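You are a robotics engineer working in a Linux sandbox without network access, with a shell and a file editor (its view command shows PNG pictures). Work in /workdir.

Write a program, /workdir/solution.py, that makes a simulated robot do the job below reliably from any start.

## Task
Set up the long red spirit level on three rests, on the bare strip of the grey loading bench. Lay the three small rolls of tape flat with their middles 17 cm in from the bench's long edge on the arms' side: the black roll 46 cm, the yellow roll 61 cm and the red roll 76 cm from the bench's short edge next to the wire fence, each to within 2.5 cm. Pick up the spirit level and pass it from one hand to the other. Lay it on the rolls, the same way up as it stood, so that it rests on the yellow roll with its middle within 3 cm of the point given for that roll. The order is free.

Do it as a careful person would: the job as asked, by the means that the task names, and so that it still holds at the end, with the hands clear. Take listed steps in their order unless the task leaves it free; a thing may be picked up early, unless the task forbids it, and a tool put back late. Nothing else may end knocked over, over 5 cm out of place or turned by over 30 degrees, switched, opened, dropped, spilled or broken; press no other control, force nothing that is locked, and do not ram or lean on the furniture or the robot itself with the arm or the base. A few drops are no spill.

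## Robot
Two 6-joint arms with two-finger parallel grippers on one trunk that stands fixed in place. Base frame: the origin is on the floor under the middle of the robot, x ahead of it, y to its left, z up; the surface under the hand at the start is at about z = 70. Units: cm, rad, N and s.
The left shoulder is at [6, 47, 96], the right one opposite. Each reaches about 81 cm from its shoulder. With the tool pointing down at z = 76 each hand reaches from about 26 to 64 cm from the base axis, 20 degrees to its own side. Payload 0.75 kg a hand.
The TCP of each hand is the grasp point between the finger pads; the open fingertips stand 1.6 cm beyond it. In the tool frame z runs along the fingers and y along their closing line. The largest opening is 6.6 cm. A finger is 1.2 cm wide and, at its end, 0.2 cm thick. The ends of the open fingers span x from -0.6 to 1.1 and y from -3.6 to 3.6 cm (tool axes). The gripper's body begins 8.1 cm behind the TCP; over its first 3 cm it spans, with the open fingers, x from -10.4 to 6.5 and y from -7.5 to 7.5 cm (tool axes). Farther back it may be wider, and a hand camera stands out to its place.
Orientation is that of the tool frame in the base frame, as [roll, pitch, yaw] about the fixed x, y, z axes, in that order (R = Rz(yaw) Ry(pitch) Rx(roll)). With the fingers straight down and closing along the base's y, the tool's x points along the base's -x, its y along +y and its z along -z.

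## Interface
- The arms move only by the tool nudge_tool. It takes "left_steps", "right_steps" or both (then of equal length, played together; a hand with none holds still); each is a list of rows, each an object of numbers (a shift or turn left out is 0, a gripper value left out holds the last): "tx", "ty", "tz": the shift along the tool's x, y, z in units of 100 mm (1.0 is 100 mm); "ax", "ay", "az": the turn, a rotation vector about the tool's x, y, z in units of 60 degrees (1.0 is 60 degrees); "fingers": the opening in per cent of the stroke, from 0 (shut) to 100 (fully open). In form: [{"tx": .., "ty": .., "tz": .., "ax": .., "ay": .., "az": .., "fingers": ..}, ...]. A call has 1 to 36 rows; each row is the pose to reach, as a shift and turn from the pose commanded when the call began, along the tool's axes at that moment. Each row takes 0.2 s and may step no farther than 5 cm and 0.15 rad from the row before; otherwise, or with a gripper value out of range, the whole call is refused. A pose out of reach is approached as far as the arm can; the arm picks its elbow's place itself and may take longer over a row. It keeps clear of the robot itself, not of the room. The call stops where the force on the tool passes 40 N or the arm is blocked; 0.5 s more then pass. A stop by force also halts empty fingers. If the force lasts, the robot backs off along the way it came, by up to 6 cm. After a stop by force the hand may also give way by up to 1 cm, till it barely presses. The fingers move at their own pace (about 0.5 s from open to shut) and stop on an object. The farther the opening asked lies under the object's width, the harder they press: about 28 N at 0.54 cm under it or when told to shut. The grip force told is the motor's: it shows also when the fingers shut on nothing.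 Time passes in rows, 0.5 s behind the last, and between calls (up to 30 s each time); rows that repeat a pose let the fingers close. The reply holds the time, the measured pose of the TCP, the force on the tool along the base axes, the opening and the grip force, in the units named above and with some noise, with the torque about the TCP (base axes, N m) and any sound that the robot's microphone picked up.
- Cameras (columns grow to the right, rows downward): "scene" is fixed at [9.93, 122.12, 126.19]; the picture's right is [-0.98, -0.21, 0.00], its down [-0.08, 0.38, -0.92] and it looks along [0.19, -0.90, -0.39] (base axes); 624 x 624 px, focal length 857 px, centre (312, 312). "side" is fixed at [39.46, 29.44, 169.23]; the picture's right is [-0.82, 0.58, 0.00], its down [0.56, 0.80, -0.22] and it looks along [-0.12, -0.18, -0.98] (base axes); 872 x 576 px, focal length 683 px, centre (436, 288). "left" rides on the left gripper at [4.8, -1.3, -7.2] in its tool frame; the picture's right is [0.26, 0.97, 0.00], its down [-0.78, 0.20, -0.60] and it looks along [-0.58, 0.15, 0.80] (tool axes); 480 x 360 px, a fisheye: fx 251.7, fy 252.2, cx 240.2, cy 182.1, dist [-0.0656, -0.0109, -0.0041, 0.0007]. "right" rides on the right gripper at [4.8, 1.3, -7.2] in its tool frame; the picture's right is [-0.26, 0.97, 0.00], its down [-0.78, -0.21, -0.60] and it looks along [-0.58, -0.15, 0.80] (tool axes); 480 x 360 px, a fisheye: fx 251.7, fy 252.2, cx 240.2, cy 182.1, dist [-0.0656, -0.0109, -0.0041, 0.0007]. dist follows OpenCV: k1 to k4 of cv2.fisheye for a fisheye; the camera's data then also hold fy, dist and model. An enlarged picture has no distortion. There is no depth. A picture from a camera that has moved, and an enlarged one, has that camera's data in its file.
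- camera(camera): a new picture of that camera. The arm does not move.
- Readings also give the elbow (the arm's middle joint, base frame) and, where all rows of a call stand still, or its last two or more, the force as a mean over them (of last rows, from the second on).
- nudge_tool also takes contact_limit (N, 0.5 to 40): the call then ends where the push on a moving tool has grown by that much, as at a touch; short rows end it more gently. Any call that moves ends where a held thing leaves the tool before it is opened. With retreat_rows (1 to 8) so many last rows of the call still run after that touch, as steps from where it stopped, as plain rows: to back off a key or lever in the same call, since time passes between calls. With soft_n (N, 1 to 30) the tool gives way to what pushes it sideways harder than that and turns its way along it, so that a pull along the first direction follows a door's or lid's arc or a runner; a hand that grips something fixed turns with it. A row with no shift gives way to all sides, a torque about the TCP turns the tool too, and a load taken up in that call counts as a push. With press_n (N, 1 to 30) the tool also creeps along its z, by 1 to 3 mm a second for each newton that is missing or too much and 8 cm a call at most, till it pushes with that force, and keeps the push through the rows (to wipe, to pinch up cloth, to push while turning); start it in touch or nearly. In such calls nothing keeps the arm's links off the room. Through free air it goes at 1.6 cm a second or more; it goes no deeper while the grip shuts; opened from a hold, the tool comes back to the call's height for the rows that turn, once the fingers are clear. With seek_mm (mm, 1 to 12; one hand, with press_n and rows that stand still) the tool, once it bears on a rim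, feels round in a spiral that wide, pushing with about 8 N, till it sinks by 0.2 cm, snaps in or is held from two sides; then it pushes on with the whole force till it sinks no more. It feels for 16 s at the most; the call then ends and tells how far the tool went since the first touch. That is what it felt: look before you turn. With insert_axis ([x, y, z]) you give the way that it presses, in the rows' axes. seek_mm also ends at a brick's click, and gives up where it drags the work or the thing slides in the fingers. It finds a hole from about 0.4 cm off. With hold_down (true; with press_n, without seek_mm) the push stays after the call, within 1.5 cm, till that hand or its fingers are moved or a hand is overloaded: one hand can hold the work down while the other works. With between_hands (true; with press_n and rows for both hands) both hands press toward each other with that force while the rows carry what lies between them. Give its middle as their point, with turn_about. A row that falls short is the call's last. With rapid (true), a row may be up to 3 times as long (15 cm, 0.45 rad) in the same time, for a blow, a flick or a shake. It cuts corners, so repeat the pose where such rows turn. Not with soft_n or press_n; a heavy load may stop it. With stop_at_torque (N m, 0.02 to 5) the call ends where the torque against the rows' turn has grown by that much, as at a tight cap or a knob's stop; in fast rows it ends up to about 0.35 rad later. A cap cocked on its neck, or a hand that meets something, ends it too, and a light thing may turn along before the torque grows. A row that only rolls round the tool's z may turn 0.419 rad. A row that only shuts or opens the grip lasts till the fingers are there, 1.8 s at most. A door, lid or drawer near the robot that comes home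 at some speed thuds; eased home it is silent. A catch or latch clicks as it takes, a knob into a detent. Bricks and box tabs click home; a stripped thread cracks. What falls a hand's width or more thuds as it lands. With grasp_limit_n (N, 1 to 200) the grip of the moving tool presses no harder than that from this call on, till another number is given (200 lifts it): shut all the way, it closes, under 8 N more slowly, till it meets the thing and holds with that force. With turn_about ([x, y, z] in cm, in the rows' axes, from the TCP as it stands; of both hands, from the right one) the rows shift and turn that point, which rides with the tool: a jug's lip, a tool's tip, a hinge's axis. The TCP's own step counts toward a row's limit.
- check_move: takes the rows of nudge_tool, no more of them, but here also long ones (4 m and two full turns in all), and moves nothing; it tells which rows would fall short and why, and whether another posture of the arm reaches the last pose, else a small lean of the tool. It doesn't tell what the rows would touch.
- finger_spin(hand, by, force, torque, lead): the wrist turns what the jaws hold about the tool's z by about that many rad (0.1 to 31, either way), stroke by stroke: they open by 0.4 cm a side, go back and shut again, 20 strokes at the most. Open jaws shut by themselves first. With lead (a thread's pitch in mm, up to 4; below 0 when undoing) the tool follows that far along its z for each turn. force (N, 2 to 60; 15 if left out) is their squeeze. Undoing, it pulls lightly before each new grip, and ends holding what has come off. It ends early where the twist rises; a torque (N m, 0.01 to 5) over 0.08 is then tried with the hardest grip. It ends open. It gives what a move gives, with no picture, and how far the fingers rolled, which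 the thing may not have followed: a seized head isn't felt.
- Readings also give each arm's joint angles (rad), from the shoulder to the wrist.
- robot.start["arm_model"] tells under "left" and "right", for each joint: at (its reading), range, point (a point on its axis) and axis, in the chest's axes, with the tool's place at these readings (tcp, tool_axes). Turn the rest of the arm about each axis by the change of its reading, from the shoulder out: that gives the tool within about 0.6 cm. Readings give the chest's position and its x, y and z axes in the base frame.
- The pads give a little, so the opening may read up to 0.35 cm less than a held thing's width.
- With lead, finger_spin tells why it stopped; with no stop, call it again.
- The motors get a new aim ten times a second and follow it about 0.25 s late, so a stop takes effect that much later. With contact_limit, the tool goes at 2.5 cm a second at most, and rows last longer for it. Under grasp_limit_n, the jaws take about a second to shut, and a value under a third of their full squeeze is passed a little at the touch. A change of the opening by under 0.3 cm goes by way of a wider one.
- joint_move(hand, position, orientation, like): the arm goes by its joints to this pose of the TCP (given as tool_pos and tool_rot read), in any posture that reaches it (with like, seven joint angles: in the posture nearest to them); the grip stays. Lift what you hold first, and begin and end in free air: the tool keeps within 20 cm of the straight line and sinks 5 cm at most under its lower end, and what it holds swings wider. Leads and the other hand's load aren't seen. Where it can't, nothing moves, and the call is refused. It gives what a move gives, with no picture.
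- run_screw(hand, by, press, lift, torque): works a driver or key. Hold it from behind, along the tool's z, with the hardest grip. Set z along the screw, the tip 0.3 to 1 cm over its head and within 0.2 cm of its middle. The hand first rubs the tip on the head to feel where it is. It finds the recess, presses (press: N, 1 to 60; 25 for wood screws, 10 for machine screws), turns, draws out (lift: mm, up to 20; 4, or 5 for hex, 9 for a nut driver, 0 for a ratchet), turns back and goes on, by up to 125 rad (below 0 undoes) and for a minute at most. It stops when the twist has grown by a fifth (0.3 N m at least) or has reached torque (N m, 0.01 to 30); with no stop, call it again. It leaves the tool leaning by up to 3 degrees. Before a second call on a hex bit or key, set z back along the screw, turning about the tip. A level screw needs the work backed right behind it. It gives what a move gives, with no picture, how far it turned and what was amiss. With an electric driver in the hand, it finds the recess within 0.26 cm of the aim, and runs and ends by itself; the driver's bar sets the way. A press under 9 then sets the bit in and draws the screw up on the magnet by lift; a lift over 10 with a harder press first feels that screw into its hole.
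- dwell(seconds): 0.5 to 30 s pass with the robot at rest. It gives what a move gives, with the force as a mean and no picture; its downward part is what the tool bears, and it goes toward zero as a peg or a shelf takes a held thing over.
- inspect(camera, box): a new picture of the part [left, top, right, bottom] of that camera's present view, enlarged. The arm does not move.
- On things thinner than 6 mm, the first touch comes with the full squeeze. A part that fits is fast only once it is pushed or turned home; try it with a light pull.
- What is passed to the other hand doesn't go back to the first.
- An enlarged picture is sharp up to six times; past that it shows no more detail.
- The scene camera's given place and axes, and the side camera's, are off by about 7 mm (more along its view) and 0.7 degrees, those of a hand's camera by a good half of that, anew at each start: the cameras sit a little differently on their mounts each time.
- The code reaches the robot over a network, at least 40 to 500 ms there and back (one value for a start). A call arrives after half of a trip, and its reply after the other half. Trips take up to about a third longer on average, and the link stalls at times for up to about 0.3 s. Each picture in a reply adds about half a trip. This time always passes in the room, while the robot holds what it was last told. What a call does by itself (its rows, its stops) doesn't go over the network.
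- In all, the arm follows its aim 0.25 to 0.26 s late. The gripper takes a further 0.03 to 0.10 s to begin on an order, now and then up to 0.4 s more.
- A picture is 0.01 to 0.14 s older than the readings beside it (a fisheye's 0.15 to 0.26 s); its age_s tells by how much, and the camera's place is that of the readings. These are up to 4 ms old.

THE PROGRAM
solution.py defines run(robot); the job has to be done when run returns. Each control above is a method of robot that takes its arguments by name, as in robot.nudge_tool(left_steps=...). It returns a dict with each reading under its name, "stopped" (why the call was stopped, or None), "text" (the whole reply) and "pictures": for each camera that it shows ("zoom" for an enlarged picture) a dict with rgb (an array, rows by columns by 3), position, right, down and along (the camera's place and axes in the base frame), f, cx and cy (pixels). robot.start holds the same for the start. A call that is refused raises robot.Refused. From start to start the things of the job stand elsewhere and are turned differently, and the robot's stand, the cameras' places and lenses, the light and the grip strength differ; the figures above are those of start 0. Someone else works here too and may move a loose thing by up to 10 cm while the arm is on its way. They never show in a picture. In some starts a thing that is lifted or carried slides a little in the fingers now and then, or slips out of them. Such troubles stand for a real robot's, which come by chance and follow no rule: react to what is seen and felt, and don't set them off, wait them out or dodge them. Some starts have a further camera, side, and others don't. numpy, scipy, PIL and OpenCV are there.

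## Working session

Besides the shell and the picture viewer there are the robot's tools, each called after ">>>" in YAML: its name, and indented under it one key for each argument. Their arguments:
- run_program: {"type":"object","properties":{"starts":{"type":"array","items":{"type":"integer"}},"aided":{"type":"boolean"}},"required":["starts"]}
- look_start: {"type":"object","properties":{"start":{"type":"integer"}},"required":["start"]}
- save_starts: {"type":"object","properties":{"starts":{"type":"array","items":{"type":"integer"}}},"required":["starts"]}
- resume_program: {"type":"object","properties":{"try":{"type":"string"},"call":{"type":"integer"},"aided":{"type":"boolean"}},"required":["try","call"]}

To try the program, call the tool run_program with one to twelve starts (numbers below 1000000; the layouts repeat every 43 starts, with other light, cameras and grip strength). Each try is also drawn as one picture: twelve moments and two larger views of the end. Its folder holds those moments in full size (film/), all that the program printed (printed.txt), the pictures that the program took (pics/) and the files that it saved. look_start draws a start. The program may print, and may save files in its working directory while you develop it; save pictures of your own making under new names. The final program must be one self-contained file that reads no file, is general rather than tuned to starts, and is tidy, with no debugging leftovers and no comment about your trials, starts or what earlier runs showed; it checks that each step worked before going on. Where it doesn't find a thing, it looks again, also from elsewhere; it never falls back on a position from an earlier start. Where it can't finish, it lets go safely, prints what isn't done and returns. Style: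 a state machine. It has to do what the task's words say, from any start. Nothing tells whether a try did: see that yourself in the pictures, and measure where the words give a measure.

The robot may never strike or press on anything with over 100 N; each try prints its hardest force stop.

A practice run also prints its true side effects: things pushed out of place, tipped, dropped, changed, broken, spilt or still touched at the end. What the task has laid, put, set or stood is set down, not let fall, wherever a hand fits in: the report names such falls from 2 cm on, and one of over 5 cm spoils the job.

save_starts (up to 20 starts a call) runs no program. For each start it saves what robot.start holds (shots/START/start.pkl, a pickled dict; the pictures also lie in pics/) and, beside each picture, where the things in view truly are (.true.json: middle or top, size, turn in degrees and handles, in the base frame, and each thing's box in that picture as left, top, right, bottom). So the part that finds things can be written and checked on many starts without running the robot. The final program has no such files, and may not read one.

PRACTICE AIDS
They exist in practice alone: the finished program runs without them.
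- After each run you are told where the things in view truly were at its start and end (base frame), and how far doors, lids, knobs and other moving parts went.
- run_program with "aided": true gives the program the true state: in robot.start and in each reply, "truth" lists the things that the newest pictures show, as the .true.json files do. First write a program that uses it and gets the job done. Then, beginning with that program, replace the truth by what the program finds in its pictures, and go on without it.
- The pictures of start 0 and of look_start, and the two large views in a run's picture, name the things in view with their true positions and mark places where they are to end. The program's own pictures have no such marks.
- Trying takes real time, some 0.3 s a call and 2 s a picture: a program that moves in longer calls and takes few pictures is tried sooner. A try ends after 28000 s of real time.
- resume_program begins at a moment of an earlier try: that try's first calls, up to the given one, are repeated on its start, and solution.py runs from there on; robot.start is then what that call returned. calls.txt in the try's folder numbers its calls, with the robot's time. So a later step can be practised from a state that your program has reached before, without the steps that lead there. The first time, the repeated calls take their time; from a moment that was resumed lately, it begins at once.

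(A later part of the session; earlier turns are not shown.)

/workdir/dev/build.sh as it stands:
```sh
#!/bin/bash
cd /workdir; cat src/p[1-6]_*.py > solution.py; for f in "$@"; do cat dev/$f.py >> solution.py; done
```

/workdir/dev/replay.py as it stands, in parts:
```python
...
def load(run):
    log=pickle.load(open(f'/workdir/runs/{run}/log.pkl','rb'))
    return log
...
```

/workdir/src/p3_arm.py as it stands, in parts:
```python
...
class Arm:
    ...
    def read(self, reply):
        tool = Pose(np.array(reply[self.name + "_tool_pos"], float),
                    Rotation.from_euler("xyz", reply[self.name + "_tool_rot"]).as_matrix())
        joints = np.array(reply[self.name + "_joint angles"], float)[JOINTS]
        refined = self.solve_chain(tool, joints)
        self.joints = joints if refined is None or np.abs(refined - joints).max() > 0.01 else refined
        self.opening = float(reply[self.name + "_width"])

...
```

>>> run_program:
  starts: [270,264,295,274]
  aided: true

```text
start 270: the program ran to its end; ended at 346 s after 206 calls; force stops 4, the hardest at 40 N; side effects: none; picture: runs/018_start270/film.png
truly, at the start (base frame, cm): insulating tape middle [55.5, 23.0, 70.9], turned 12.0 degrees; loading bench bare strip top [49.5, -5.0, 70.0], turned 90.0 degrees; insulating tape middle [46.0, -38.3, 70.9], turned -130.0 degrees; insulating tape middle [47.9, -16.0, 70.9], turned 15.0 degrees; spirit level middle [40.1, -7.0, 72.6], turned 90.0 degrees; battery cell middle [78.2, 1.3, 84.7], turned 90.0 degrees; battery cell middle [78.2, 13.8, 84.7], turned 90.0 degrees; battery cell middle [78.3, -11.2, 84.7], turned 90.0 degrees; battery cell middle [78.3, 26.2, 84.7], turned 90.0 degrees; microfibre cloth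 middle [49.8, 41.8, 70.3], its own corners [[40.5, 51.6, 70.3], [39.9, 33.0, 70.3], [58.5, 32.4, 70.3], [59.1, 50.9, 70.3]], 100% lying open
truly, at the end (base frame, cm): insulating tape middle [52.4, 9.6, 70.9], turned 10.0 degrees; loading bench bare strip top [49.5, -5.0, 70.0], turned 90.0 degrees; insulating tape middle [52.3, -19.9, 70.9], turned -109.0 degrees; insulating tape middle [52.2, -4.9, 70.9], turned -8.0 degrees; spirit level middle [52.3, -5.0, 74.5], turned 90.0 degrees; microfibre cloth middle [49.8, 41.8, 70.3], its own corners [[40.5, 51.6, 70.3], [39.9, 33.0, 70.3], [58.5, 32.4, 70.3], [59.1, 50.9, 70.3]], 100% lying open
pushed over 1.0 at 5.0
PICK: pushed over
CARRY: stopped in row 8 (left hand): the force on the tool passed its limit at 40 N (the readings are from after the stop); the commanded pose is now the measured one
Done: the level rests on the three rolls.

start 264: the program ran to its end; ended at 262 s after 147 calls; force stops 0; side effects: none; picture: runs/018_start264/film.png
truly, at the start (base frame, cm): insulating tape middle [50.7, 36.6, 70.9], turned -120.0 degrees; loading bench bare strip top [49.5, 5.0, 70.0], turned 90.0 degrees; insulating tape middle [47.6, -17.6, 70.9], turned -140.0 degrees; insulating tape middle [51.6, 8.0, 70.9], turned -25.0 degrees; spirit level middle [36.7, -8.1, 72.6], turned 90.0 degrees; battery cell middle [78.3, -13.6, 84.7], turned 90.0 degrees; battery cell middle [78.2, 23.7, 84.7], turned 90.0 degrees; microfibre cloth middle [49.8, 51.8, 70.3], its own corners [[40.5, 61.6, 70.3], [39.9, 43.0, 70.3], [58.5, 42.3, 70.3], [59.1, 60.9, 70.3]], 100% lying open; battery cell middle [78.3, -1.2, 84.7], turned 90.0 degrees; battery cell middle [78.2, 11.3, 84.7],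 turned 90.0 degrees; battery cell middle [78.3, -26.2, 84.7], turned 90.0 degrees; battery cell middle [78.3, 36.2, 84.7], turned 90.0 degrees
truly, at the end (base frame, cm): insulating tape middle [52.2, 19.9, 70.9], turned -142.0 degrees; loading bench bare strip top [49.5, 5.0, 70.0], turned 90.0 degrees; insulating tape middle [52.3, -9.6, 70.9], turned -124.0 degrees; insulating tape middle [52.3, 5.0, 70.9], turned -23.0 degrees; spirit level middle [52.5, 5.2, 74.5], turned 90.0 degrees; microfibre cloth middle [49.8, 51.8, 70.3], its own corners [[40.5, 61.6, 70.3], [39.9, 43.0, 70.3], [58.5, 42.3, 70.3], [59.1, 60.9, 70.3]], 100% lying open
pushed over 1.0 at 1.6
PICK: pushed over
Done: the level rests on the three rolls.

start 295: the program ran to its end; ended at 259 s after 155 calls; force stops 0; side effects: none; picture: runs/018_start295/film.png
truly, at the start (base frame, cm): insulating tape middle [44.5, 28.8, 70.9], turned -36.0 degrees; loading bench bare strip top [49.5, 0.0, 70.0], turned 90.0 degrees; insulating tape middle [55.7, -21.3, 70.9], turned -176.0 degrees; insulating tape middle [50.0, -13.0, 70.9], turned -10.0 degrees; spirit level middle [40.7, -3.4, 72.6], turned 90.0 degrees; battery cell middle [78.3, -18.6, 84.7], turned 90.0 degrees; battery cell middle [78.3, -6.2, 84.7], turned 90.0 degrees; battery cell middle [78.3, -31.2, 84.7], turned 90.0 degrees
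truly, at the end (base frame, cm): insulating tape middle [52.1, 14.9, 70.9], turned -24.0 degrees; loading bench bare strip top [49.5, 0.0, 70.0], turned 90.0 degrees; insulating tape middle [52.4, -14.6, 70.9], turned -162.0 degrees; insulating tape middle [52.0, 0.4, 70.9], turned 27.0 degrees; spirit level middle [52.5, -0.2, 74.5], turned 90.0 degrees; microfibre cloth middle [49.8, 46.8, 70.3], its own corners [[40.5, 56.6, 70.3], [39.9, 38.0, 70.3], [58.5, 37.3, 70.3], [59.1, 55.9, 70.3]], 100% lying open
PICK: something is in the right hand's way
pushed over 1.0 at 5.6
PICK: pushed over
Done: the level rests on the three rolls.

start 274: the program ran to its end; ended at 242 s after 141 calls; force stops 0; side effects: none; picture: runs/018_start274/film.png
truly, at the start (base frame, cm): insulating tape middle [37.6, 13.8, 70.9], turned 180.0 degrees; loading bench bare strip top [39.5, 0.0, 70.0], turned 90.0 degrees; insulating tape middle [37.7, -35.2, 70.9], turned -36.0 degrees; insulating tape middle [42.2, -13.0, 70.9], turned 93.0 degrees; spirit level middle [29.4, 3.8, 72.6], turned 90.0 degrees; battery cell middle [68.3, -18.6, 84.7], turned 90.0 degrees; battery cell middle [68.3, -31.2, 84.7], turned 90.0 degrees; battery cell middle [68.3, -6.2, 84.7], turned 90.0 degrees; battery cell middle [68.2, 6.3, 84.7], turned 90.0 degrees; battery cell middle [68.2, 18.7, 84.7], turned 90.0 degrees; battery cell middle [68.3, -43.6, 84.7], turned 90.0 degrees; battery cell middle [68.3, 31.2, 84.7], turned 90.0 degrees
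truly, at the end (base frame, cm): insulating tape middle [42.2, 14.9, 70.9], turned -171.0 degrees; loading bench bare strip top [39.5, 0.0, 70.0], turned 90.0 degrees; insulating tape middle [42.4, -14.6, 70.9], turned -14.0 degrees; insulating tape middle [42.6, 0.5, 70.9], turned 120.0 degrees; spirit level middle [42.7, 0.4, 74.5], turned 90.0 degrees; microfibre cloth middle [39.8, 46.8, 70.3], its own corners [[30.5, 56.6, 70.3], [29.9, 38.0, 70.3], [48.5, 37.3, 70.3], [49.1, 55.9, 70.3]], 100% lying open; battery cell middle [68.3, 43.6, 84.7], turned 90.0 degrees; battery cell middle [68.3, -43.6, 84.7], turned 90.0 degrees; battery cell middle [68.3, 31.2, 84.7], turned 90.0 degrees; battery cell middle [68.3, -31.2, 84.7], turned 90.0 degrees
pushed over 1.0 at 4.3
PICK: pushed over
Done: the level rests on the three rolls.
```

```bash
cd /workdir; for r in 270 264 295 274; do echo == $r; sed -n '/DROP/,$p' runs/018_start$r/notes.txt | grep -vE "settle|FIND|CHECK|FINISH" | sed -E 's/T\[[^]]*\]//g; s/ +/ /g; s/: the force on.*//' | cut -c1-150 | grep -E "TROUBLE|CHOOSE ->|RECOVER|follow|HAND_OVER|LAY ->|STOP" | grep -v "pushed"; done; echo; grep -B9 -A6 "in the right hand's way" runs/018_start295/notes.txt | cut -c1-220; grep -B3 -A3 STOPPED runs/018_start270/notes.txt | grep settle | cut -c1-150
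```

```text
== 270
[98] t163 RECOVER -> CHOOSE L[44.5,-7.2,71.1] y86.0 t90
[98] t163 CHOOSE -> PICK level left lean0.57 h86>90 from[44.1 -7.2 71.1] to[40.7 5.9 71.1] merit4.2 
[111] STOPPED stopped in row 4 (left hand)
[112] STOPPED stopped in row 5 (left hand)
[113] STOPPED stopped in row 8 (left hand)
[113] carry TROUBLE stopped in row 8 (left hand)
[114] STOPPED stopped in row 8 (left hand)
[124] t202 RECOVER -> CHOOSE L[45.0,-7.2,71.1] y87.0 t90
[124] t202 CHOOSE -> PICK level left lean0.57 h87>90 from[44.6 -7.2 71.1] to[40.7 5.9 71.1] merit3.5 
[132] t215 CHOOSE -> PICK level left lean0.57 h87>90 from[44.6 -7.5 71.1] to[40.7 5.8 71.1] merit-inf 
[155] t249 LAY -> CHOOSE L[41.6,5.7,71.1] y90.0 t90
[155] t249 CHOOSE -> PICK level left lean0.00 h-90>-90 from[41.2 5.8 71.1] to[43.7 -0.2 77.1] merit5.9 
[174] follow right [43.68 0.93 77.14] shift [ 1.23 0.05 -0.02] turn [ 0.01 -3.41 -0.28] | L[44.1,0.9,77.1] y91.0 t23
[186] t308 HAND_OVER -> CARRY w2.18 F32.7 held[43.8 0.8 77.2] L[44.1,0.8,77.1] y90.0 t23
[195] t321 LAY -> CHOOSE L[52.3,-5.0,74.5] y90.0 t0
== 264
[100] t174 RECOVER -> CHOOSE L[39.0,-8.1,72.6] y96.0 t0
[100] t174 CHOOSE -> PICK level right lean0.48 h-84>-89 from[38.9 -7.9 72.6] to[50.4 3. 77.1] merit6.0 
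[118] follow left [50.31 3.07 77.34] shift [0.04 0.19 0.13] turn [-0.03 0.27 0.14] | L[50.5,2.5,77.1] y91.0 t0
[127] t222 HAND_OVER -> CARRY w2.16 F32.9 held[50.5 2.7 77.2] L[50.6,2.5,77.1] y90.0 t0
[136] t235 LAY -> CHOOSE L[52.5,5.2,74.5] y90.0 t0
== 295
[111] t179 RECOVER -> CHOOSE L[43.4,-3.4,72.6] y96.0 t0
[111] t179 CHOOSE -> PICK level right lean0.48 h-84>-91 from[44.2 -4. 72.6] to[51.5 -0.6 77.1] merit6.0 
[129] follow left [51.76 -1.27 77.46] shift [-0.46 -0.02 0.4 ] turn [0.57 1.37 0.6 ] | L[50.9,-0.7,77.1] y91.0 t1
[138] t223 HAND_OVER -> CARRY w2.18 F33.3 held[51.6 -1.1 77.2] L[50.8,-0.6,76.8] y90.0 t0
[147] t239 LAY -> CHOOSE L[52.5,-0.2,74.5] y90.0 t0
== 274
[97] t166 RECOVER -> CHOOSE L[31.9,3.8,72.6] y84.0 t0
[97] t166 CHOOSE -> PICK level left lean0.48 h84>90 from[31.8 3.9 72.6] to[42. 0.2 77.1] merit6.0 
[115] follow right [42.23 0.46 77.49] shift [ 0.19 -0.07 0.35] turn [ 2.15 -0.57 -0.35] | L[42.2,0.4,77.1] y90.0 t0
[124] t210 HAND_OVER -> CARRY w2.17 F31.2 held[42.2 0.7 77.6] L[42.4,0.5,77.1] y90.0 t0
[133] t222 LAY -> CHOOSE L[42.7,0.4,74.5] y90.0 t0

[39]    settle [-0.13  0.02 -0.26] lead [ 0.54 -0.15  1.46] F [12.5, -4.4, -10.4] spare17.0
[40] t65 CARRY -> LAY w1.29 F33.2 held[53.1 14.5 72.4] T[52.0,15.1,73.4] tilt1 T[55.7,-21.3,70.9] T[50.0,-13.0,70.9] L[40.7,-3.4,72.6] y90.0 t0
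[41]    settle [ 0.16 -0.16  0.1 ] lead [0.23 0.01 0.08] F [-11.2, 6.6, 5.7] spare4.6
[48]    look left r[53.3 14.3 70. ]  [] | T[52.1,14.9,70.9] T[55.7,-21.3,70.9] T[50.0,-13.0,70.9] L[40.7,-3.4,72.6] y90.0 t0
[48] t77 LAY -> CHOOSE  T[52.1,14.9,70.9] T[55.7,-21.3,70.9] T[50.0,-13.0,70.9] L[40.7,-3.4,72.6] y90.0 t0
[48] t77 CHOOSE -> PICK yellow right lean0.45 h71>33 from[ 50.9 -13.6  70. ] to[53.1 -0.4 70. ] merit6.0 
[52]    look right b[ 56.5 -22.1  70. ] y[ 50.9 -13.8  70. ] r[53.2 14.4 70. ]  [] | T[52.1,14.9,70.9] T[55.7,-21.3,70.9] T[50.0,-13.0,70.9] L[40.7,-3.4,72.6] y90.0 t0
[53]    settle [0.   0.1  0.03] lead [0.29 0.24 0.2 ] F [-12.0, -7.9, 7.4] spare9.6
[55]    settle [0.8  0.39 1.41] lead [-1.41 -0.53 -2.7 ] F [1.8, -1.1, 19.2] spare8.6
[55] pick TROUBLE something is in the right hand's way
[61]    look right b[ 56.5 -22.1  70. ] y[ 58.1 -13.9  70. ] r[53.2 14.3 70. ]  [] | T[52.1,14.9,70.9] T[55.7,-21.3,70.9] T[57.2,-13.0,70.9] L[40.7,-3.4,72.6] y90.0 t0
[61] t99 RECOVER -> CHOOSE  T[52.1,14.9,70.9] T[55.7,-21.3,70.9] T[57.2,-13.0,70.9] L[40.7,-3.4,72.6] y90.0 t0
[61] t99 CHOOSE -> PICK yellow right lean0.55 h32>68 from[ 58.1 -13.8  70. ] to[53.1 -0.5 70. ] merit5.9 
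[64]    look right b[ 56.4 -22.2  70. ] y[ 57.9 -13.9  70. ]  [] | T[52.1,14.9,70.9] T[55.7,-21.3,70.9] T[57.2,-13.0,70.9] L[40.7,-3.4,72.6] y90.0 t0
[65]    settle [ 0.11 -0.02 -0.02] lead [0.25 0.02 0.25] F [-14.8, -9.4, 5.0] spare9.3
[66]    settle [-0.05  0.17  0.02] lead [0.19 0.14 0.22] F [-14.6, -11.5, 6.0] spare7.8
[107]    settle [-0.13 -0.05  0.02] lead [ 0.15 -0.24  0.23] F [-15.2, 15.9, 7.5] spare4.2
[115]    settle [ 0.07  0.14 -0.08] lead [ 0.92 -1.05  4.34] F [-1.4, -0.1, -14.1] spare3.7
[117]    settle [0.07 0.   0.14] lead [ 0.56 -0.47  0.95] F [-15.2, 15.0, 4.1] spare4.4
```

```bash
cd /workdir && cp src/* src_v4/ && dev/build.sh rec trace && cat > dev/score.py <<'E'
# checks the true end state of aided runs from their logs
import sys,pickle,json,glob,numpy as np
L=json.load(open('/workdir/dev/layouts.json'))
for d in sorted(sum((glob.glob(f'/workdir/runs/{p}_start*') for p in sys.argv[1:]),[])):
    s=int(d.split('start')[1]); l=L[s%43]; x=l['xc']+2.5; yc=l['yc']
    log=pickle.load(open(d+'/log.pkl','rb')); tr=[r['truth'] for n,k,r in log if r.get('truth')]
    T=[t for t in tr[-1] if t['name']=='insulating tape']; lv=[t for t in tr[-1] if t['name']=='spirit level']
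    e=[round(float(np.hypot(t['centre'][0]-x,t['centre'][1]-yc-dy)),1) for t,dy in zip(T,(15,-15,0))]
    n=open(d+'/notes.txt').read()
    print(s,s%43,'rolls',e,'level',[(round(float(np.hypot(t['centre'][0]-x,t['centre'][1]-yc)),1),t['centre'][2],t['tilt']) for t in lv],'stops',n.count('STOPPED'),'troubles',n.count('TROUBLE'),'picks',n.count('CHOOSE -> PICK'),'finds',n.count('CHOOSE -> FIND'))
E
python3 dev/score.py 015
```

```text
12 12 rolls [0.4, 0.4, 0.3] level [(0.5, 74.5, 0)] stops 5 troubles 2 picks 6 finds 3
215 0 rolls [0.4, 0.6, 0.5] level [(0.5, 74.5, 0)] stops 0 troubles 0 picks 4 finds 2
220 5 rolls [0.5, 0.4, 0.7] level [(0.7, 74.5, 0)] stops 0 troubles 0 picks 5 finds 2
221 6 rolls [0.5, 0.4, 0.2] level [(0.6, 74.5, 0)] stops 0 troubles 0 picks 4 finds 2
241 26 rolls [0.5, 0.3, 0.3] level [(0.6, 74.5, 0)] stops 0 troubles 0 picks 4 finds 2
243 28 rolls [0.4, 0.3, 0.2] level [(0.7, 74.5, 0)] stops 0 troubles 0 picks 4 finds 2
25 25 rolls [0.9, 0.8, 0.5] level [(1.3, 74.5, 0)] stops 0 troubles 0 picks 5 finds 3
7 7 rolls [0.5, 0.6, 0.2] level [(0.8, 74.5, 0)] stops 0 troubles 0 picks 4 finds 2
```

>>> run_program:
  starts: [311,314,315,316,318,319,320,321,322,323,324,325]
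  aided: true

```text
start 311: the program ran to its end; ended at 237 s after 125 calls; force stops 0; side effects: none; picture: runs/019_start311/film.png
truly, at the start (base frame, cm): insulating tape middle [43.1, 21.0, 70.9], turned 14.0 degrees; loading bench bare strip top [49.5, 0.0, 70.0], turned 90.0 degrees; insulating tape middle [42.8, -21.7, 70.9], turned 75.0 degrees; insulating tape middle [50.6, -11.9, 70.9], turned -65.0 degrees; spirit level middle [36.5, 2.9, 72.6], turned 90.0 degrees; battery cell middle [78.2, 18.7, 84.7], turned 90.0 degrees; microfibre cloth middle [49.8, 46.8, 70.3], its own corners [[40.5, 56.6, 70.3], [39.9, 38.0, 70.3], [58.5, 37.3, 70.3], [59.1, 55.9, 70.3]], 100% lying open; battery cell middle [78.2, 6.3, 84.7], turned 90.0 degrees; battery cell middle [78.3, -18.6, 84.7], turned 90.0 degrees; battery cell middle [78.3, 31.2, 84.7], turned 90.0 degrees
truly, at the end (base frame, cm): insulating tape middle [52.1, 14.7, 70.9], turned 29.0 degrees; loading bench bare strip top [49.5, 0.0, 70.0], turned 90.0 degrees; insulating tape middle [52.3, -14.3, 70.9], turned 50.0 degrees; insulating tape middle [52.0, 0.3, 70.9], turned -33.0 degrees; spirit level middle [52.4, -0.5, 74.5], turned 90.0 degrees; microfibre cloth middle [49.8, 46.8, 70.3], its own corners [[40.5, 56.6, 70.3], [39.9, 38.0, 70.3], [58.5, 37.3, 70.3], [59.1, 55.9, 70.3]], 100% lying open
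Done: the level rests on the three rolls.

start 314: the program ran to its end; ended at 223 s after 126 calls; force stops 0; side effects: none; picture: runs/019_start314/film.png
truly, at the start (base frame, cm): insulating tape middle [43.3, 25.0, 70.9], turned 1.0 degrees; loading bench bare strip top [44.5, 5.0, 70.0], turned 90.0 degrees; insulating tape middle [50.6, -27.7, 70.9], turned 28.0 degrees; insulating tape middle [50.4, -2.1, 70.9], turned 180.0 degrees; spirit level middle [34.7, 6.9, 72.6], turned 90.0 degrees; battery cell middle [73.2, 23.7, 84.7], turned 90.0 degrees; battery cell middle [73.2, 11.3, 84.7], turned 90.0 degrees; battery cell middle [73.3, 36.2, 84.7], turned 90.0 degrees; battery cell middle [73.3, -1.2, 84.7], turned 90.0 degrees; microfibre cloth middle [44.8, 51.8, 70.3], its own corners [[35.5, 61.6, 70.3], [34.9, 43.0, 70.3], [53.5, 42.3, 70.3], [54.1, 60.9, 70.3]], 100% lying open; battery cell middle [73.3, 48.6, 84.7], turned 90.0 degrees; battery cell middle [73.3, -13.6, 84.7], turned 90.0 degrees
truly, at the end (base frame, cm): insulating tape middle [47.3, 20.0, 70.9], turned -1.0 degrees; loading bench bare strip top [44.5, 5.0, 70.0], turned 90.0 degrees; insulating tape middle [47.5, -9.4, 70.9], turned 60.0 degrees; insulating tape middle [47.6, 4.9, 70.9], turned -171.0 degrees; spirit level middle [47.7, 4.7, 74.5], turned 90.0 degrees; microfibre cloth middle [44.8, 51.8, 70.3], its own corners [[35.5, 61.6, 70.3], [34.9, 43.0, 70.3], [53.5, 42.3, 70.3], [54.1, 60.9, 70.3]], 100% lying open; battery cell middle [73.3, -38.6, 84.7], turned 90.0 degrees
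Done: the level rests on the three rolls.

start 315: the program ran to its end; ended at 251 s after 131 calls; force stops 0; side effects: none; picture: runs/019_start315/film.png
truly, at the start (base frame, cm): insulating tape middle [42.6, 7.3, 70.9], turned -174.0 degrees; loading bench bare strip top [44.5, -5.0, 70.0], turned 90.0 degrees; insulating tape middle [33.3, -35.7, 70.9], turned -47.0 degrees; insulating tape middle [39.8, -7.0, 70.9], turned -164.0 degrees; spirit level middle [33.1, -6.9, 72.6], turned 90.0 degrees; battery cell middle [73.3, -23.6, 84.7], turned 90.0 degrees; battery cell middle [73.3, -11.2, 84.7], turned 90.0 degrees; battery cell middle [73.2, 13.7, 84.7], turned 90.0 degrees; battery cell middle [73.2, 1.3, 84.7], turned 90.0 degrees; battery cell middle [73.3, -36.2, 84.7], turned 90.0 degrees; microfibre cloth middle [44.8, 41.8, 70.3], its own corners [[35.5, 51.6, 70.3], [34.9, 33.0, 70.3], [53.5, 32.3, 70.3], [54.1, 50.9, 70.3]], 100% lying open
truly, at the end (base frame, cm): insulating tape middle [47.2, 9.8, 70.9], turned -164.0 degrees; loading bench bare strip top [44.5, -5.0, 70.0], turned 90.0 degrees; insulating tape middle [47.4, -19.6, 70.9], turned -19.0 degrees; insulating tape middle [47.2, -4.9, 70.9], turned 175.0 degrees; spirit level middle [47.3, -4.9, 74.5], turned 90.0 degrees; microfibre cloth middle [44.8, 41.8, 70.3], its own corners [[35.5, 51.6, 70.3], [34.9, 33.0, 70.3], [53.5, 32.3, 70.3], [54.1, 50.9, 70.3]], 100% lying open; battery cell middle [73.3, 38.6, 84.7], turned 90.0 degrees; battery cell middle [73.3, -36.2, 84.7], turned 90.0 degrees; battery cell middle [73.3, -48.6, 84.7], turned 90.0 degrees
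Done: the level rests on the three rolls.

start 316: the program ran to its end; ended at 211 s after 129 calls; force stops 0; side effects: none; picture: runs/019_start316/film.png
truly, at the start (base frame, cm): insulating tape middle [45.4, 24.6, 70.9], turned -166.0 degrees; loading bench bare strip top [44.5, 0.0, 70.0], turned 90.0 degrees; insulating tape middle [35.5, -21.6, 70.9], turned 169.0 degrees; insulating tape middle [40.9, -5.9, 70.9], turned -73.0 degrees; spirit level middle [33.4, 9.8, 72.6], turned 90.0 degrees; battery cell middle [73.2, 18.7, 84.7], turned 90.0 degrees; battery cell middle [73.2, 6.3, 84.7], turned 90.0 degrees; battery cell middle [73.3, 31.2, 84.7], turned 90.0 degrees; microfibre cloth middle [44.8, 46.8, 70.3], its own corners [[35.5, 56.6, 70.3], [34.9, 38.0, 70.3], [53.5, 37.3, 70.3], [54.1, 55.9, 70.3]], 100% lying open; battery cell middle [73.3, -6.2, 84.7], turned 90.0 degrees; battery cell middle [73.3, -18.6, 84.7], turned 90.0 degrees
truly, at the end (base frame, cm): insulating tape middle [47.4, 14.7, 70.9], turned -171.0 degrees; loading bench bare strip top [44.5, 0.0, 70.0], turned 90.0 degrees; insulating tape middle [47.3, -14.6, 70.9], turned 171.0 degrees; insulating tape middle [47.2, 0.3, 70.9], turned -101.0 degrees; spirit level middle [47.4, 0.6, 74.5], turned 90.0 degrees; microfibre cloth middle [44.8, 46.8, 70.3], its own corners [[35.5, 56.6, 70.3], [34.9, 38.0, 70.3], [53.5, 37.3, 70.3], [54.1, 55.9, 70.3]], 100% lying open; battery cell middle [73.3, 43.6, 84.7], turned 90.0 degrees; battery cell middle [73.3, -43.6, 84.7], turned 90.0 degrees; battery cell middle [73.3, 31.2, 84.7], turned 90.0 degrees
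Done: the level rests on the three rolls.

start 318: the program ran to its end; ended at 207 s after 126 calls; force stops 0; side effects: none; picture: runs/019_start318/film.png
truly, at the start (base frame, cm): insulating tape middle [46.4, 23.0, 70.9], turned -85.0 degrees; loading bench bare strip top [44.5, 0.0, 70.0], turned 90.0 degrees; insulating tape middle [41.2, -31.3, 70.9], turned 130.0 degrees; insulating tape middle [43.4, -7.9, 70.9], turned -31.0 degrees; spirit level middle [33.1, -9.1, 72.6], turned 90.0 degrees; battery cell middle [73.2, 18.8, 84.7], turned 90.0 degrees; battery cell middle [73.2, 6.3, 84.7], turned 90.0 degrees; battery cell middle [73.3, 31.2, 84.7], turned 90.0 degrees; microfibre cloth middle [44.8, 46.8, 70.3], its own corners [[35.5, 56.6, 70.3], [34.9, 38.0, 70.3], [53.5, 37.4, 70.3], [54.1, 55.9, 70.3]], 100% lying open; battery cell middle [73.3, -6.2, 84.7], turned 90.0 degrees; battery cell middle [73.3, -18.6, 84.7], turned 90.0 degrees
truly, at the end (base frame, cm): insulating tape middle [47.4, 14.7, 70.9], turned -88.0 degrees; loading bench bare strip top [44.5, 0.0, 70.0], turned 90.0 degrees; insulating tape middle [47.2, -15.0, 70.9], turned 144.0 degrees; insulating tape middle [47.2, 0.0, 70.9], turned -41.0 degrees; spirit level middle [47.7, -0.3, 74.5], turned 90.0 degrees; microfibre cloth middle [44.8, 46.8, 70.3], its own corners [[35.5, 56.6, 70.3], [34.9, 38.0, 70.3], [53.5, 37.4, 70.3], [54.1, 55.9, 70.3]], 100% lying open; battery cell middle [73.3, -43.5, 84.7], turned 90.0 degrees; battery cell middle [73.3, 43.6, 84.7], turned 90.0 degrees
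Done: the level rests on the three rolls.

start 319: the program ran to its end; ended at 100 s after 48 calls; force stops 0; side effects: none; picture: runs/019_start319/film.png
truly, at the start (base frame, cm): insulating tape middle [42.3, 33.6, 70.9], turned 17.0 degrees; loading bench bare strip top [44.5, 0.0, 70.0], turned 90.0 degrees; insulating tape middle [45.5, -18.6, 70.9], turned 166.0 degrees; insulating tape middle [45.3, 4.2, 70.9], turned -14.0 degrees; spirit level middle [33.5, 6.7, 72.6], turned 90.0 degrees; battery cell middle [73.3, 31.2, 84.7], turned 90.0 degrees; battery cell middle [73.2, 18.7, 84.7], turned 90.0 degrees; microfibre cloth middle [44.8, 46.8, 70.3], its own corners [[35.5, 56.6, 70.3], [34.9, 38.0, 70.3], [53.5, 37.3, 70.3], [54.1, 55.9, 70.3]], 100% lying open; battery cell middle [73.3, 43.6, 84.7], turned 90.0 degrees; battery cell middle [73.2, 6.3, 84.7], turned 90.0 degrees; battery cell middle [73.3, -6.2, 84.7], turned 90.0 degrees; battery cell middle [73.3, -18.6, 84.7], turned 90.0 degrees
truly, at the end (base frame, cm): insulating tape middle [47.3, 14.8, 70.9], turned -1.0 degrees; loading bench bare strip top [44.5, 0.0, 70.0], turned 90.0 degrees; insulating tape middle [45.5, -18.6, 70.9], turned 166.0 degrees; insulating tape middle [45.3, 4.2, 70.9], turned -14.0 degrees; spirit level middle [33.5, 6.7, 72.6], turned 90.0 degrees; microfibre cloth middle [44.8, 46.8, 70.3], its own corners [[35.5, 56.6, 70.3], [34.9, 38.0, 70.3], [53.5, 37.3, 70.3], [54.1, 55.9, 70.3]], 100% lying open; battery cell middle [73.3, -43.6, 84.7], turned 90.0 degrees; battery cell middle [73.3, -31.2, 84.7], turned 90.0 degrees; battery cell middle [73.3, -18.6, 84.7], turned 90.0 degrees; battery cell middle [73.3, 43.6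, 84.7], turned 90.0 degrees
No hand can make the next move.
Not done: the black roll is not in its place; the yellow roll is not in its place; the level is not in its place; the level has not been passed

start 320: the program ran to its end; ended at 248 s after 126 calls; force stops 0; side effects: none; picture: runs/019_start320/film.png
truly, at the start (base frame, cm): insulating tape middle [48.2, 21.7, 70.9], turned -140.0 degrees; loading bench bare strip top [39.5, 0.0, 70.0], turned 90.0 degrees; insulating tape middle [48.3, -35.8, 70.9], turned 173.0 degrees; insulating tape middle [48.3, -7.4, 70.9], turned 17.0 degrees; spirit level middle [29.5, -1.0, 72.6], turned 90.0 degrees; battery cell middle [68.3, -18.6, 84.7], turned 90.0 degrees; battery cell middle [68.3, -31.1, 84.7], turned 90.0 degrees; battery cell middle [68.2, 18.8, 84.7], turned 90.0 degrees; battery cell middle [68.3, -6.2, 84.7], turned 90.0 degrees; battery cell middle [68.2, 6.3, 84.7], turned 90.0 degrees; battery cell middle [68.3, -43.5, 84.7], turned 90.0 degrees; battery cell middle [68.3, 31.2, 84.7], turned 90.0 degrees; microfibre cloth middle [39.8, 46.8, 70.3], its own corners [[30.5, 56.6, 70.3], [29.9, 38.0, 70.3], [48.5, 37.4, 70.3], [49.1, 55.9, 70.3]], 100% lying open; battery cell middle [68.3, 43.6, 84.7], turned 90.0 degrees
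truly, at the end (base frame, cm): insulating tape middle [42.6, 14.8, 70.9], turned -158.0 degrees; loading bench bare strip top [39.5, 0.0, 70.0], turned 90.0 degrees; insulating tape middle [42.3, -14.7, 70.9], turned 176.0 degrees; insulating tape middle [42.2, 0.1, 70.9], turned 29.0 degrees; spirit level middle [42.6, -0.7, 74.5], turned 90.0 degrees; microfibre cloth middle [39.8, 46.8, 70.3], its own corners [[30.5, 56.6, 70.3], [29.9, 38.0, 70.3], [48.5, 37.4, 70.3], [49.1, 55.9, 70.3]], 100% lying open; battery cell middle [68.3, -43.5, 84.7], turned 90.0 degrees; battery cell middle [68.3, 43.6, 84.7], turned 90.0 degrees; battery cell middle [68.3, -31.1, 84.7], turned 90.0 degrees; battery cell middle [68.3, 31.2, 84.7], turned 90.0 degrees; battery cell middle [68.3, -18.6, 84.7], turned 90.0 degrees
Done: the level rests on the three rolls.

start 321: the program ran to its end; ended at 283 s after 147 calls; force stops 0; side effects: none; picture: runs/019_start321/film.png
truly, at the start (base frame, cm): insulating tape middle [54.6, 21.8, 70.9], turned 26.0 degrees; loading bench bare strip top [44.5, 0.0, 70.0], turned 90.0 degrees; insulating tape middle [50.0, -24.1, 70.9], turned -143.0 degrees; insulating tape middle [41.7, -0.8, 70.9], turned 97.0 degrees; spirit level middle [35.1, -5.8, 72.6], turned 90.0 degrees; battery cell middle [73.3, -18.6, 84.7], turned 90.0 degrees; battery cell middle [73.3, -31.2, 84.7], turned 90.0 degrees; battery cell middle [73.3, -6.2, 84.7], turned 90.0 degrees; battery cell middle [73.3, -43.6, 84.7], turned 90.0 degrees; battery cell middle [73.2, 18.7, 84.7], turned 90.0 degrees; battery cell middle [73.2, 6.3, 84.7], turned 90.0 degrees; battery cell middle [73.3, 31.2, 84.7], turned 90.0 degrees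; microfibre cloth middle [44.8, 46.8, 70.3], its own corners [[35.5, 56.6, 70.3], [34.9, 38.0, 70.3], [53.5, 37.3, 70.3], [54.1, 55.9, 70.3]], 100% lying open
truly, at the end (base frame, cm): insulating tape middle [47.5, 15.0, 70.9], turned 12.0 degrees; loading bench bare strip top [44.5, 0.0, 70.0], turned 90.0 degrees; insulating tape middle [47.3, -14.5, 70.9], turned -127.0 degrees; insulating tape middle [47.6, 0.5, 70.9], turned 109.0 degrees; spirit level middle [47.3, -0.1, 74.5], turned 90.0 degrees; microfibre cloth middle [44.8, 46.8, 70.3], its own corners [[35.5, 56.6, 70.3], [34.9, 38.0, 70.3], [53.5, 37.3, 70.3], [54.1, 55.9, 70.3]], 100% lying open; battery cell middle [73.3, -43.6, 84.7], turned 90.0 degrees; battery cell middle [73.3, 43.6, 84.7], turned 90.0 degrees; battery cell middle [73.3, -31.2, 84.7], turned 90.0 degrees
PICK: the right hand doesn't hold the thing: its fingers are 0.0 cm apart
Done: the level rests on the three rolls.

start 322: the program ran to its end; ended at 251 s after 149 calls; force stops 0; side effects: none; picture: runs/019_start322/film.png
truly, at the start (base frame, cm): insulating tape middle [56.1, 37.0, 70.9], turned -91.0 degrees; loading bench bare strip top [49.5, 5.0, 70.0], turned 90.0 degrees; insulating tape middle [48.9, -19.8, 70.9], turned -92.0 degrees; insulating tape middle [45.3, -8.5, 70.9], turned -111.0 degrees; spirit level middle [38.7, 0.7, 72.6], turned 90.0 degrees; battery cell middle [78.3, -13.6, 84.7], turned 90.0 degrees; battery cell middle [78.2, 23.7, 84.7], turned 90.0 degrees; battery cell middle [78.3, -26.2, 84.7], turned 90.0 degrees; battery cell middle [78.3, -1.2, 84.7], turned 90.0 degrees; battery cell middle [78.3, 36.2, 84.7], turned 90.0 degrees; battery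 cell middle [78.2, 11.3, 84.7], turned 90.0 degrees; microfibre cloth middle [49.8, 51.8, 70.3], its own corners [[40.5, 61.6, 70.3], [39.9, 43.0, 70.3], [58.5, 42.3, 70.3], [59.1, 60.9, 70.3]], 100% lying open
truly, at the end (base frame, cm): insulating tape middle [52.5, 20.0, 70.9], turned -121.0 degrees; loading bench bare strip top [49.5, 5.0, 70.0], turned 90.0 degrees; insulating tape middle [52.5, -9.4, 70.9], turned -69.0 degrees; insulating tape middle [52.2, 5.0, 70.9], turned -125.0 degrees; spirit level middle [52.7, 5.1, 74.5], turned 90.0 degrees; microfibre cloth middle [49.8, 51.8, 70.3], its own corners [[40.5, 61.6, 70.3], [39.9, 43.0, 70.3], [58.5, 42.3, 70.3], [59.1, 60.9, 70.3]], 100% lying open
Done: the level rests on the three rolls.

start 323: the program ran to its end; ended at 214 s after 127 calls; force stops 0; side effects: none; picture: runs/019_start323/film.png
truly, at the start (base frame, cm): insulating tape middle [35.5, 28.9, 70.9], turned -133.0 degrees; loading bench bare strip top [44.5, 5.0, 70.0], turned 90.0 degrees; insulating tape middle [51.8, -16.8, 70.9], turned 107.0 degrees; insulating tape middle [40.0, 3.2, 70.9], turned -9.0 degrees; spirit level middle [33.8, -5.8, 72.6], turned 90.0 degrees; battery cell middle [73.3, -13.6, 84.7], turned 90.0 degrees; battery cell middle [73.3, -1.2, 84.7], turned 90.0 degrees; battery cell middle [73.2, 23.7, 84.7], turned 90.0 degrees; microfibre cloth middle [44.8, 51.8, 70.3], its own corners [[35.5, 61.6, 70.3], [34.9, 43.0, 70.3], [53.5, 42.3, 70.3], [54.1, 60.9, 70.3]], 100% lying open; battery cell middle [73.3, -26.2, 84.7], turned 90.0 degrees; battery cell middle [73.3, 36.2, 84.7], turned 90.0 degrees; battery cell middle [73.2, 11.3, 84.7], turned 90.0 degrees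; battery cell middle [73.3, -38.6, 84.7], turned 90.0 degrees; battery cell middle [73.3, 48.6, 84.7], turned 90.0 degrees
truly, at the end (base frame, cm): insulating tape middle [47.2, 19.7, 70.9], turned -136.0 degrees; loading bench bare strip top [44.5, 5.0, 70.0], turned 90.0 degrees; insulating tape middle [47.3, -9.8, 70.9], turned 121.0 degrees; insulating tape middle [47.2, 4.8, 70.9], turned 9.0 degrees; spirit level middle [47.5, 4.8, 74.5], turned 90.0 degrees; microfibre cloth middle [44.8, 51.8, 70.3], its own corners [[35.5, 61.6, 70.3], [34.9, 43.0, 70.3], [53.5, 42.3, 70.3], [54.1, 60.9, 70.3]], 100% lying open; battery cell middle [73.3, -38.6, 84.7], turned 90.0 degrees; battery cell middle [73.3, 36.2, 84.7], turned 90.0 degrees; battery cell middle [73.3, 48.6, 84.7], turned 90.0 degrees
Done: the level rests on the three rolls.

start 324: the program ran to its end; ended at 251 s after 123 calls; force stops 0; side effects: none; picture: runs/019_start324/film.png
truly, at the start (base frame, cm): insulating tape middle [51.8, 20.9, 70.9], turned 72.0 degrees; loading bench bare strip top [44.5, 5.0, 70.0], turned 90.0 degrees; insulating tape middle [43.4, -25.7, 70.9], turned -14.0 degrees; insulating tape middle [43.3, -11.9, 70.9], turned 35.0 degrees; spirit level middle [35.8, 7.5, 72.6], turned 90.0 degrees; battery cell middle [73.2, 11.3, 84.7], turned 90.0 degrees; battery cell middle [73.2, 23.8, 84.7], turned 90.0 degrees; battery cell middle [73.3, -1.2, 84.7], turned 90.0 degrees; battery cell middle [73.3, 36.2, 84.7], turned 90.0 degrees; battery cell middle [73.3, -13.6, 84.7], turned 90.0 degrees; microfibre cloth middle [44.7, 51.8, 70.3], its own corners [[35.5, 61.6, 70.3], [34.9, 43.0, 70.3], [53.5, 42.4, 70.3], [54.1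, 60.9, 70.3]], 100% lying open
truly, at the end (base frame, cm): insulating tape middle [47.2, 19.6, 70.9], turned 66.0 degrees; loading bench bare strip top [44.5, 5.0, 70.0], turned 90.0 degrees; insulating tape middle [47.3, -9.6, 70.9], turned 9.0 degrees; insulating tape middle [47.3, 5.2, 70.9], turned 6.0 degrees; spirit level middle [47.8, 4.5, 74.5], turned 90.0 degrees; microfibre cloth middle [44.7, 51.8, 70.3], its own corners [[35.5, 61.6, 70.3], [34.9, 43.0, 70.3], [53.5, 42.4, 70.3], [54.1, 60.9, 70.3]], 100% lying open; battery cell middle [73.3, -38.5, 84.7], turned 90.0 degrees; battery cell middle [73.3, 36.2, 84.7], turned 90.0 degrees; battery cell middle [73.3, 48.6, 84.7], turned 90.0 degrees
Done: the level rests on the three rolls.

start 325: the program ran to its end; ended at 295 s after 151 calls; force stops 0; side effects: none; picture: runs/019_start325/film.png
truly, at the start (base frame, cm): insulating tape middle [34.2, 37.9, 70.9], turned 162.0 degrees; loading bench bare strip top [39.5, 5.0, 70.0], turned 90.0 degrees; insulating tape middle [30.0, -27.3, 70.9], turned 42.0 degrees; insulating tape middle [41.7, -2.5, 70.9], turned 147.0 degrees; spirit level middle [27.2, 11.6, 72.6], turned 90.0 degrees; battery cell middle [68.3, -13.6, 84.7], turned 90.0 degrees; battery cell middle [68.3, -1.2, 84.7], turned 90.0 degrees; battery cell middle [68.2, 11.3, 84.7], turned 90.0 degrees; battery cell middle [68.2, 23.7, 84.7], turned 90.0 degrees; battery cell middle [68.3, -26.2, 84.7], turned 90.0 degrees; battery cell middle [68.3, 36.2, 84.7], turned 90.0 degrees
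truly, at the end (base frame, cm): insulating tape middle [42.4, 19.8, 70.9], turned 139.0 degrees; loading bench bare strip top [39.5, 5.0, 70.0], turned 90.0 degrees; insulating tape middle [42.2, -9.8, 70.9], turned 51.0 degrees; insulating tape middle [42.4, 4.7, 70.9], turned 145.0 degrees; spirit level middle [42.5, 4.5, 74.5], turned 90.0 degrees; microfibre cloth middle [39.8, 51.8, 70.3], its own corners [[30.5, 61.6, 70.3], [29.9, 43.0, 70.3], [48.5, 42.3, 70.3], [49.1, 60.9, 70.3]], 100% lying open; battery cell middle [68.3, -38.6, 84.7], turned 90.0 degrees; battery cell middle [68.3, 36.2, 84.7], turned 90.0 degrees; battery cell middle [68.3, 48.6, 84.7], turned 90.0 degrees; battery cell middle [68.3, -26.2, 84.7], turned 90.0 degrees; battery cell middle [68.2, 23.7, 84.7], turned 90.0 degrees
CARRY: the right hand doesn't hold the thing: its fingers are 0.0 cm apart
RECOVER: stopped in row 1 (right hand): the held thing left the tool; the commanded pose is now the measured one
Done: the level rests on the three rolls.
```

```bash
cd /workdir; cut -c1-330 runs/019_start319/notes.txt | grep -v settle; echo; grep -B5 -A6 "TROUBLE the right hand doesn't" runs/019_start325/notes.txt | sed -E 's/ +/ /g' | cut -c1-200
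```

```text
[30] t38 SURVEY -> CHOOSE bench[ 29.74 -60.99  70.  ] -0.20 edges[12, 2] b[ 45.3 -18.8  70. ] y[45.2  4.1 70. ] r[42.3 33.6 70. ] l[33.5  6.9 72.5] left[ 0.8 -0.1  0.  -1.5 -0.3 -0.4] right[-0.9 -0.1 -0.1  1.6  1.3 -1.6] T[42.3,33.6,70.9] T[45.5,-18.6,70.9] T[45.3,4.2,70.9] L[33.5,6.7,72.6] y90.0 t0
[30] t38 CHOOSE -> PICK red left lean0.10 h-20>-38 from[42.3 33.6 70. ] to[47.  14.9 70. ] merit6.0 
[33]    look left r[42.4 33.6 70. ]  [] | T[42.3,33.6,70.9] T[45.5,-18.6,70.9] T[45.3,4.2,70.9] L[33.5,6.7,72.6] y90.0 t0
[37] t69 PICK -> CARRY w1.33 F28.8 held[42.4 33.7 69.9] T[42.3,33.7,71.0] T[45.5,-18.6,70.9] T[45.3,4.2,70.9] L[33.5,6.7,72.6] y90.0 t0
[39] t75 CARRY -> LAY w1.33 F29.5 held[46.9 15.  72.3] T[47.0,15.0,73.4] T[45.5,-18.6,70.9] T[45.3,4.2,70.9] L[33.5,6.7,72.6] y90.0 t0
[47]    look left b[45.2  4.  70. ] y[45.2  4.1 70. ] r[47.3 14.8 70. ]  [] | T[47.3,14.8,70.9] T[45.5,-18.6,70.9] T[45.3,4.2,70.9] L[33.5,6.7,72.6] y90.0 t0
[47] t86 LAY -> CHOOSE  T[47.3,14.8,70.9] T[45.5,-18.6,70.9] T[45.3,4.2,70.9] L[33.5,6.7,72.6] y90.0 t0
[47] t86 CHOOSE -> FINISH  
[48] t100 FINISH -> END bench[ 29.73 -61.01  70.  ] -0.24 edges[12, 2] b[45.2  4.  70. ] y[45.2  4.1 70. ] r[47.3 14.8 70. ] l[33.5  6.9 72.5] left[ 0.8  0.  -0.1 -1.4 -0.4 -0.6] right[-0.9 -0.1 -0.1  1.6  1.3 -1.6] T[47.3,14.8,70.9] T[45.5,-18.6,70.9] T[45.3,4.2,70.9] L[33.5,6.7,72.6] y90.0 t0

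[87] settle [-0.08 -0.11 0.07] lead [0.14 0.53 0.19] F [-6.6, -13.8, 4.6] spare11.4
[89] settle [ 0.03 0.08 -0.03] lead [ 0.1 -0.16 -0.28] F [1.2, 3.5, 5.0] spare10.4
[91] look right l[26.4 12.1 72.6] yaw90.0 tip0.0 [] | T[42.4,19.8,70.9] T[42.2,-9.8,70.9] T[42.4,4.7,70.9] L[27.2,11.6,72.6] y90.0 t0
[92] settle [ 0.03 -0.04 0.04] lead [0.01 0.47 0.25] F [-5.6, -14.7, 6.6] spare8.7
[93] t187 PICK -> CARRY w2.17 F26.0 held[26.5 12.2 72.6] T[42.4,19.8,70.9] T[42.2,-9.8,70.9] T[42.4,4.7,70.9] L[27.2,11.6,72.6] y90.0 t0
[96] carry TROUBLE the right hand doesn't hold the thing: its fingers are 0.0 cm apart
[97] STOPPED stopped in row 1 (right hand): the held thing left the tool; the commanded pose is now the measured one
[97] recover TROUBLE stopped in row 1 (right hand): the held thing left the tool; the commanded pose is now the measured one
[103] look right y[41.6 4.9 70. ] r[41.7 20.1 70. ] l[27.4 12. 72.6] yaw90.4 tip0.0 [0] | T[42.4,19.8,70.9] T[42.2,-9.8,70.9] T[42.4,4.7,70.9] L[28.1,11.6,72.6] y91.0 t0
[103] t200 RECOVER -> CHOOSE T[42.4,19.8,70.9] T[42.2,-9.8,70.9] T[42.4,4.7,70.9] L[28.1,11.6,72.6] y91.0 t0
[103] t200 CHOOSE -> PICK level right lean0.48 h-90>-90 from[27.4 12. 72.6] to[41.3 0.1 77.1] merit6.0 
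[106] look right y[41.6 5. 70. ] l[27.4 12. 72.6] yaw90.5 tip0.0 [0] | T[42.4,19.8,70.9] T[42.2,-9.8,70.9] T[42.4,4.7,70.9] L[28.1,11.6,72.6] y91.0 t0
```

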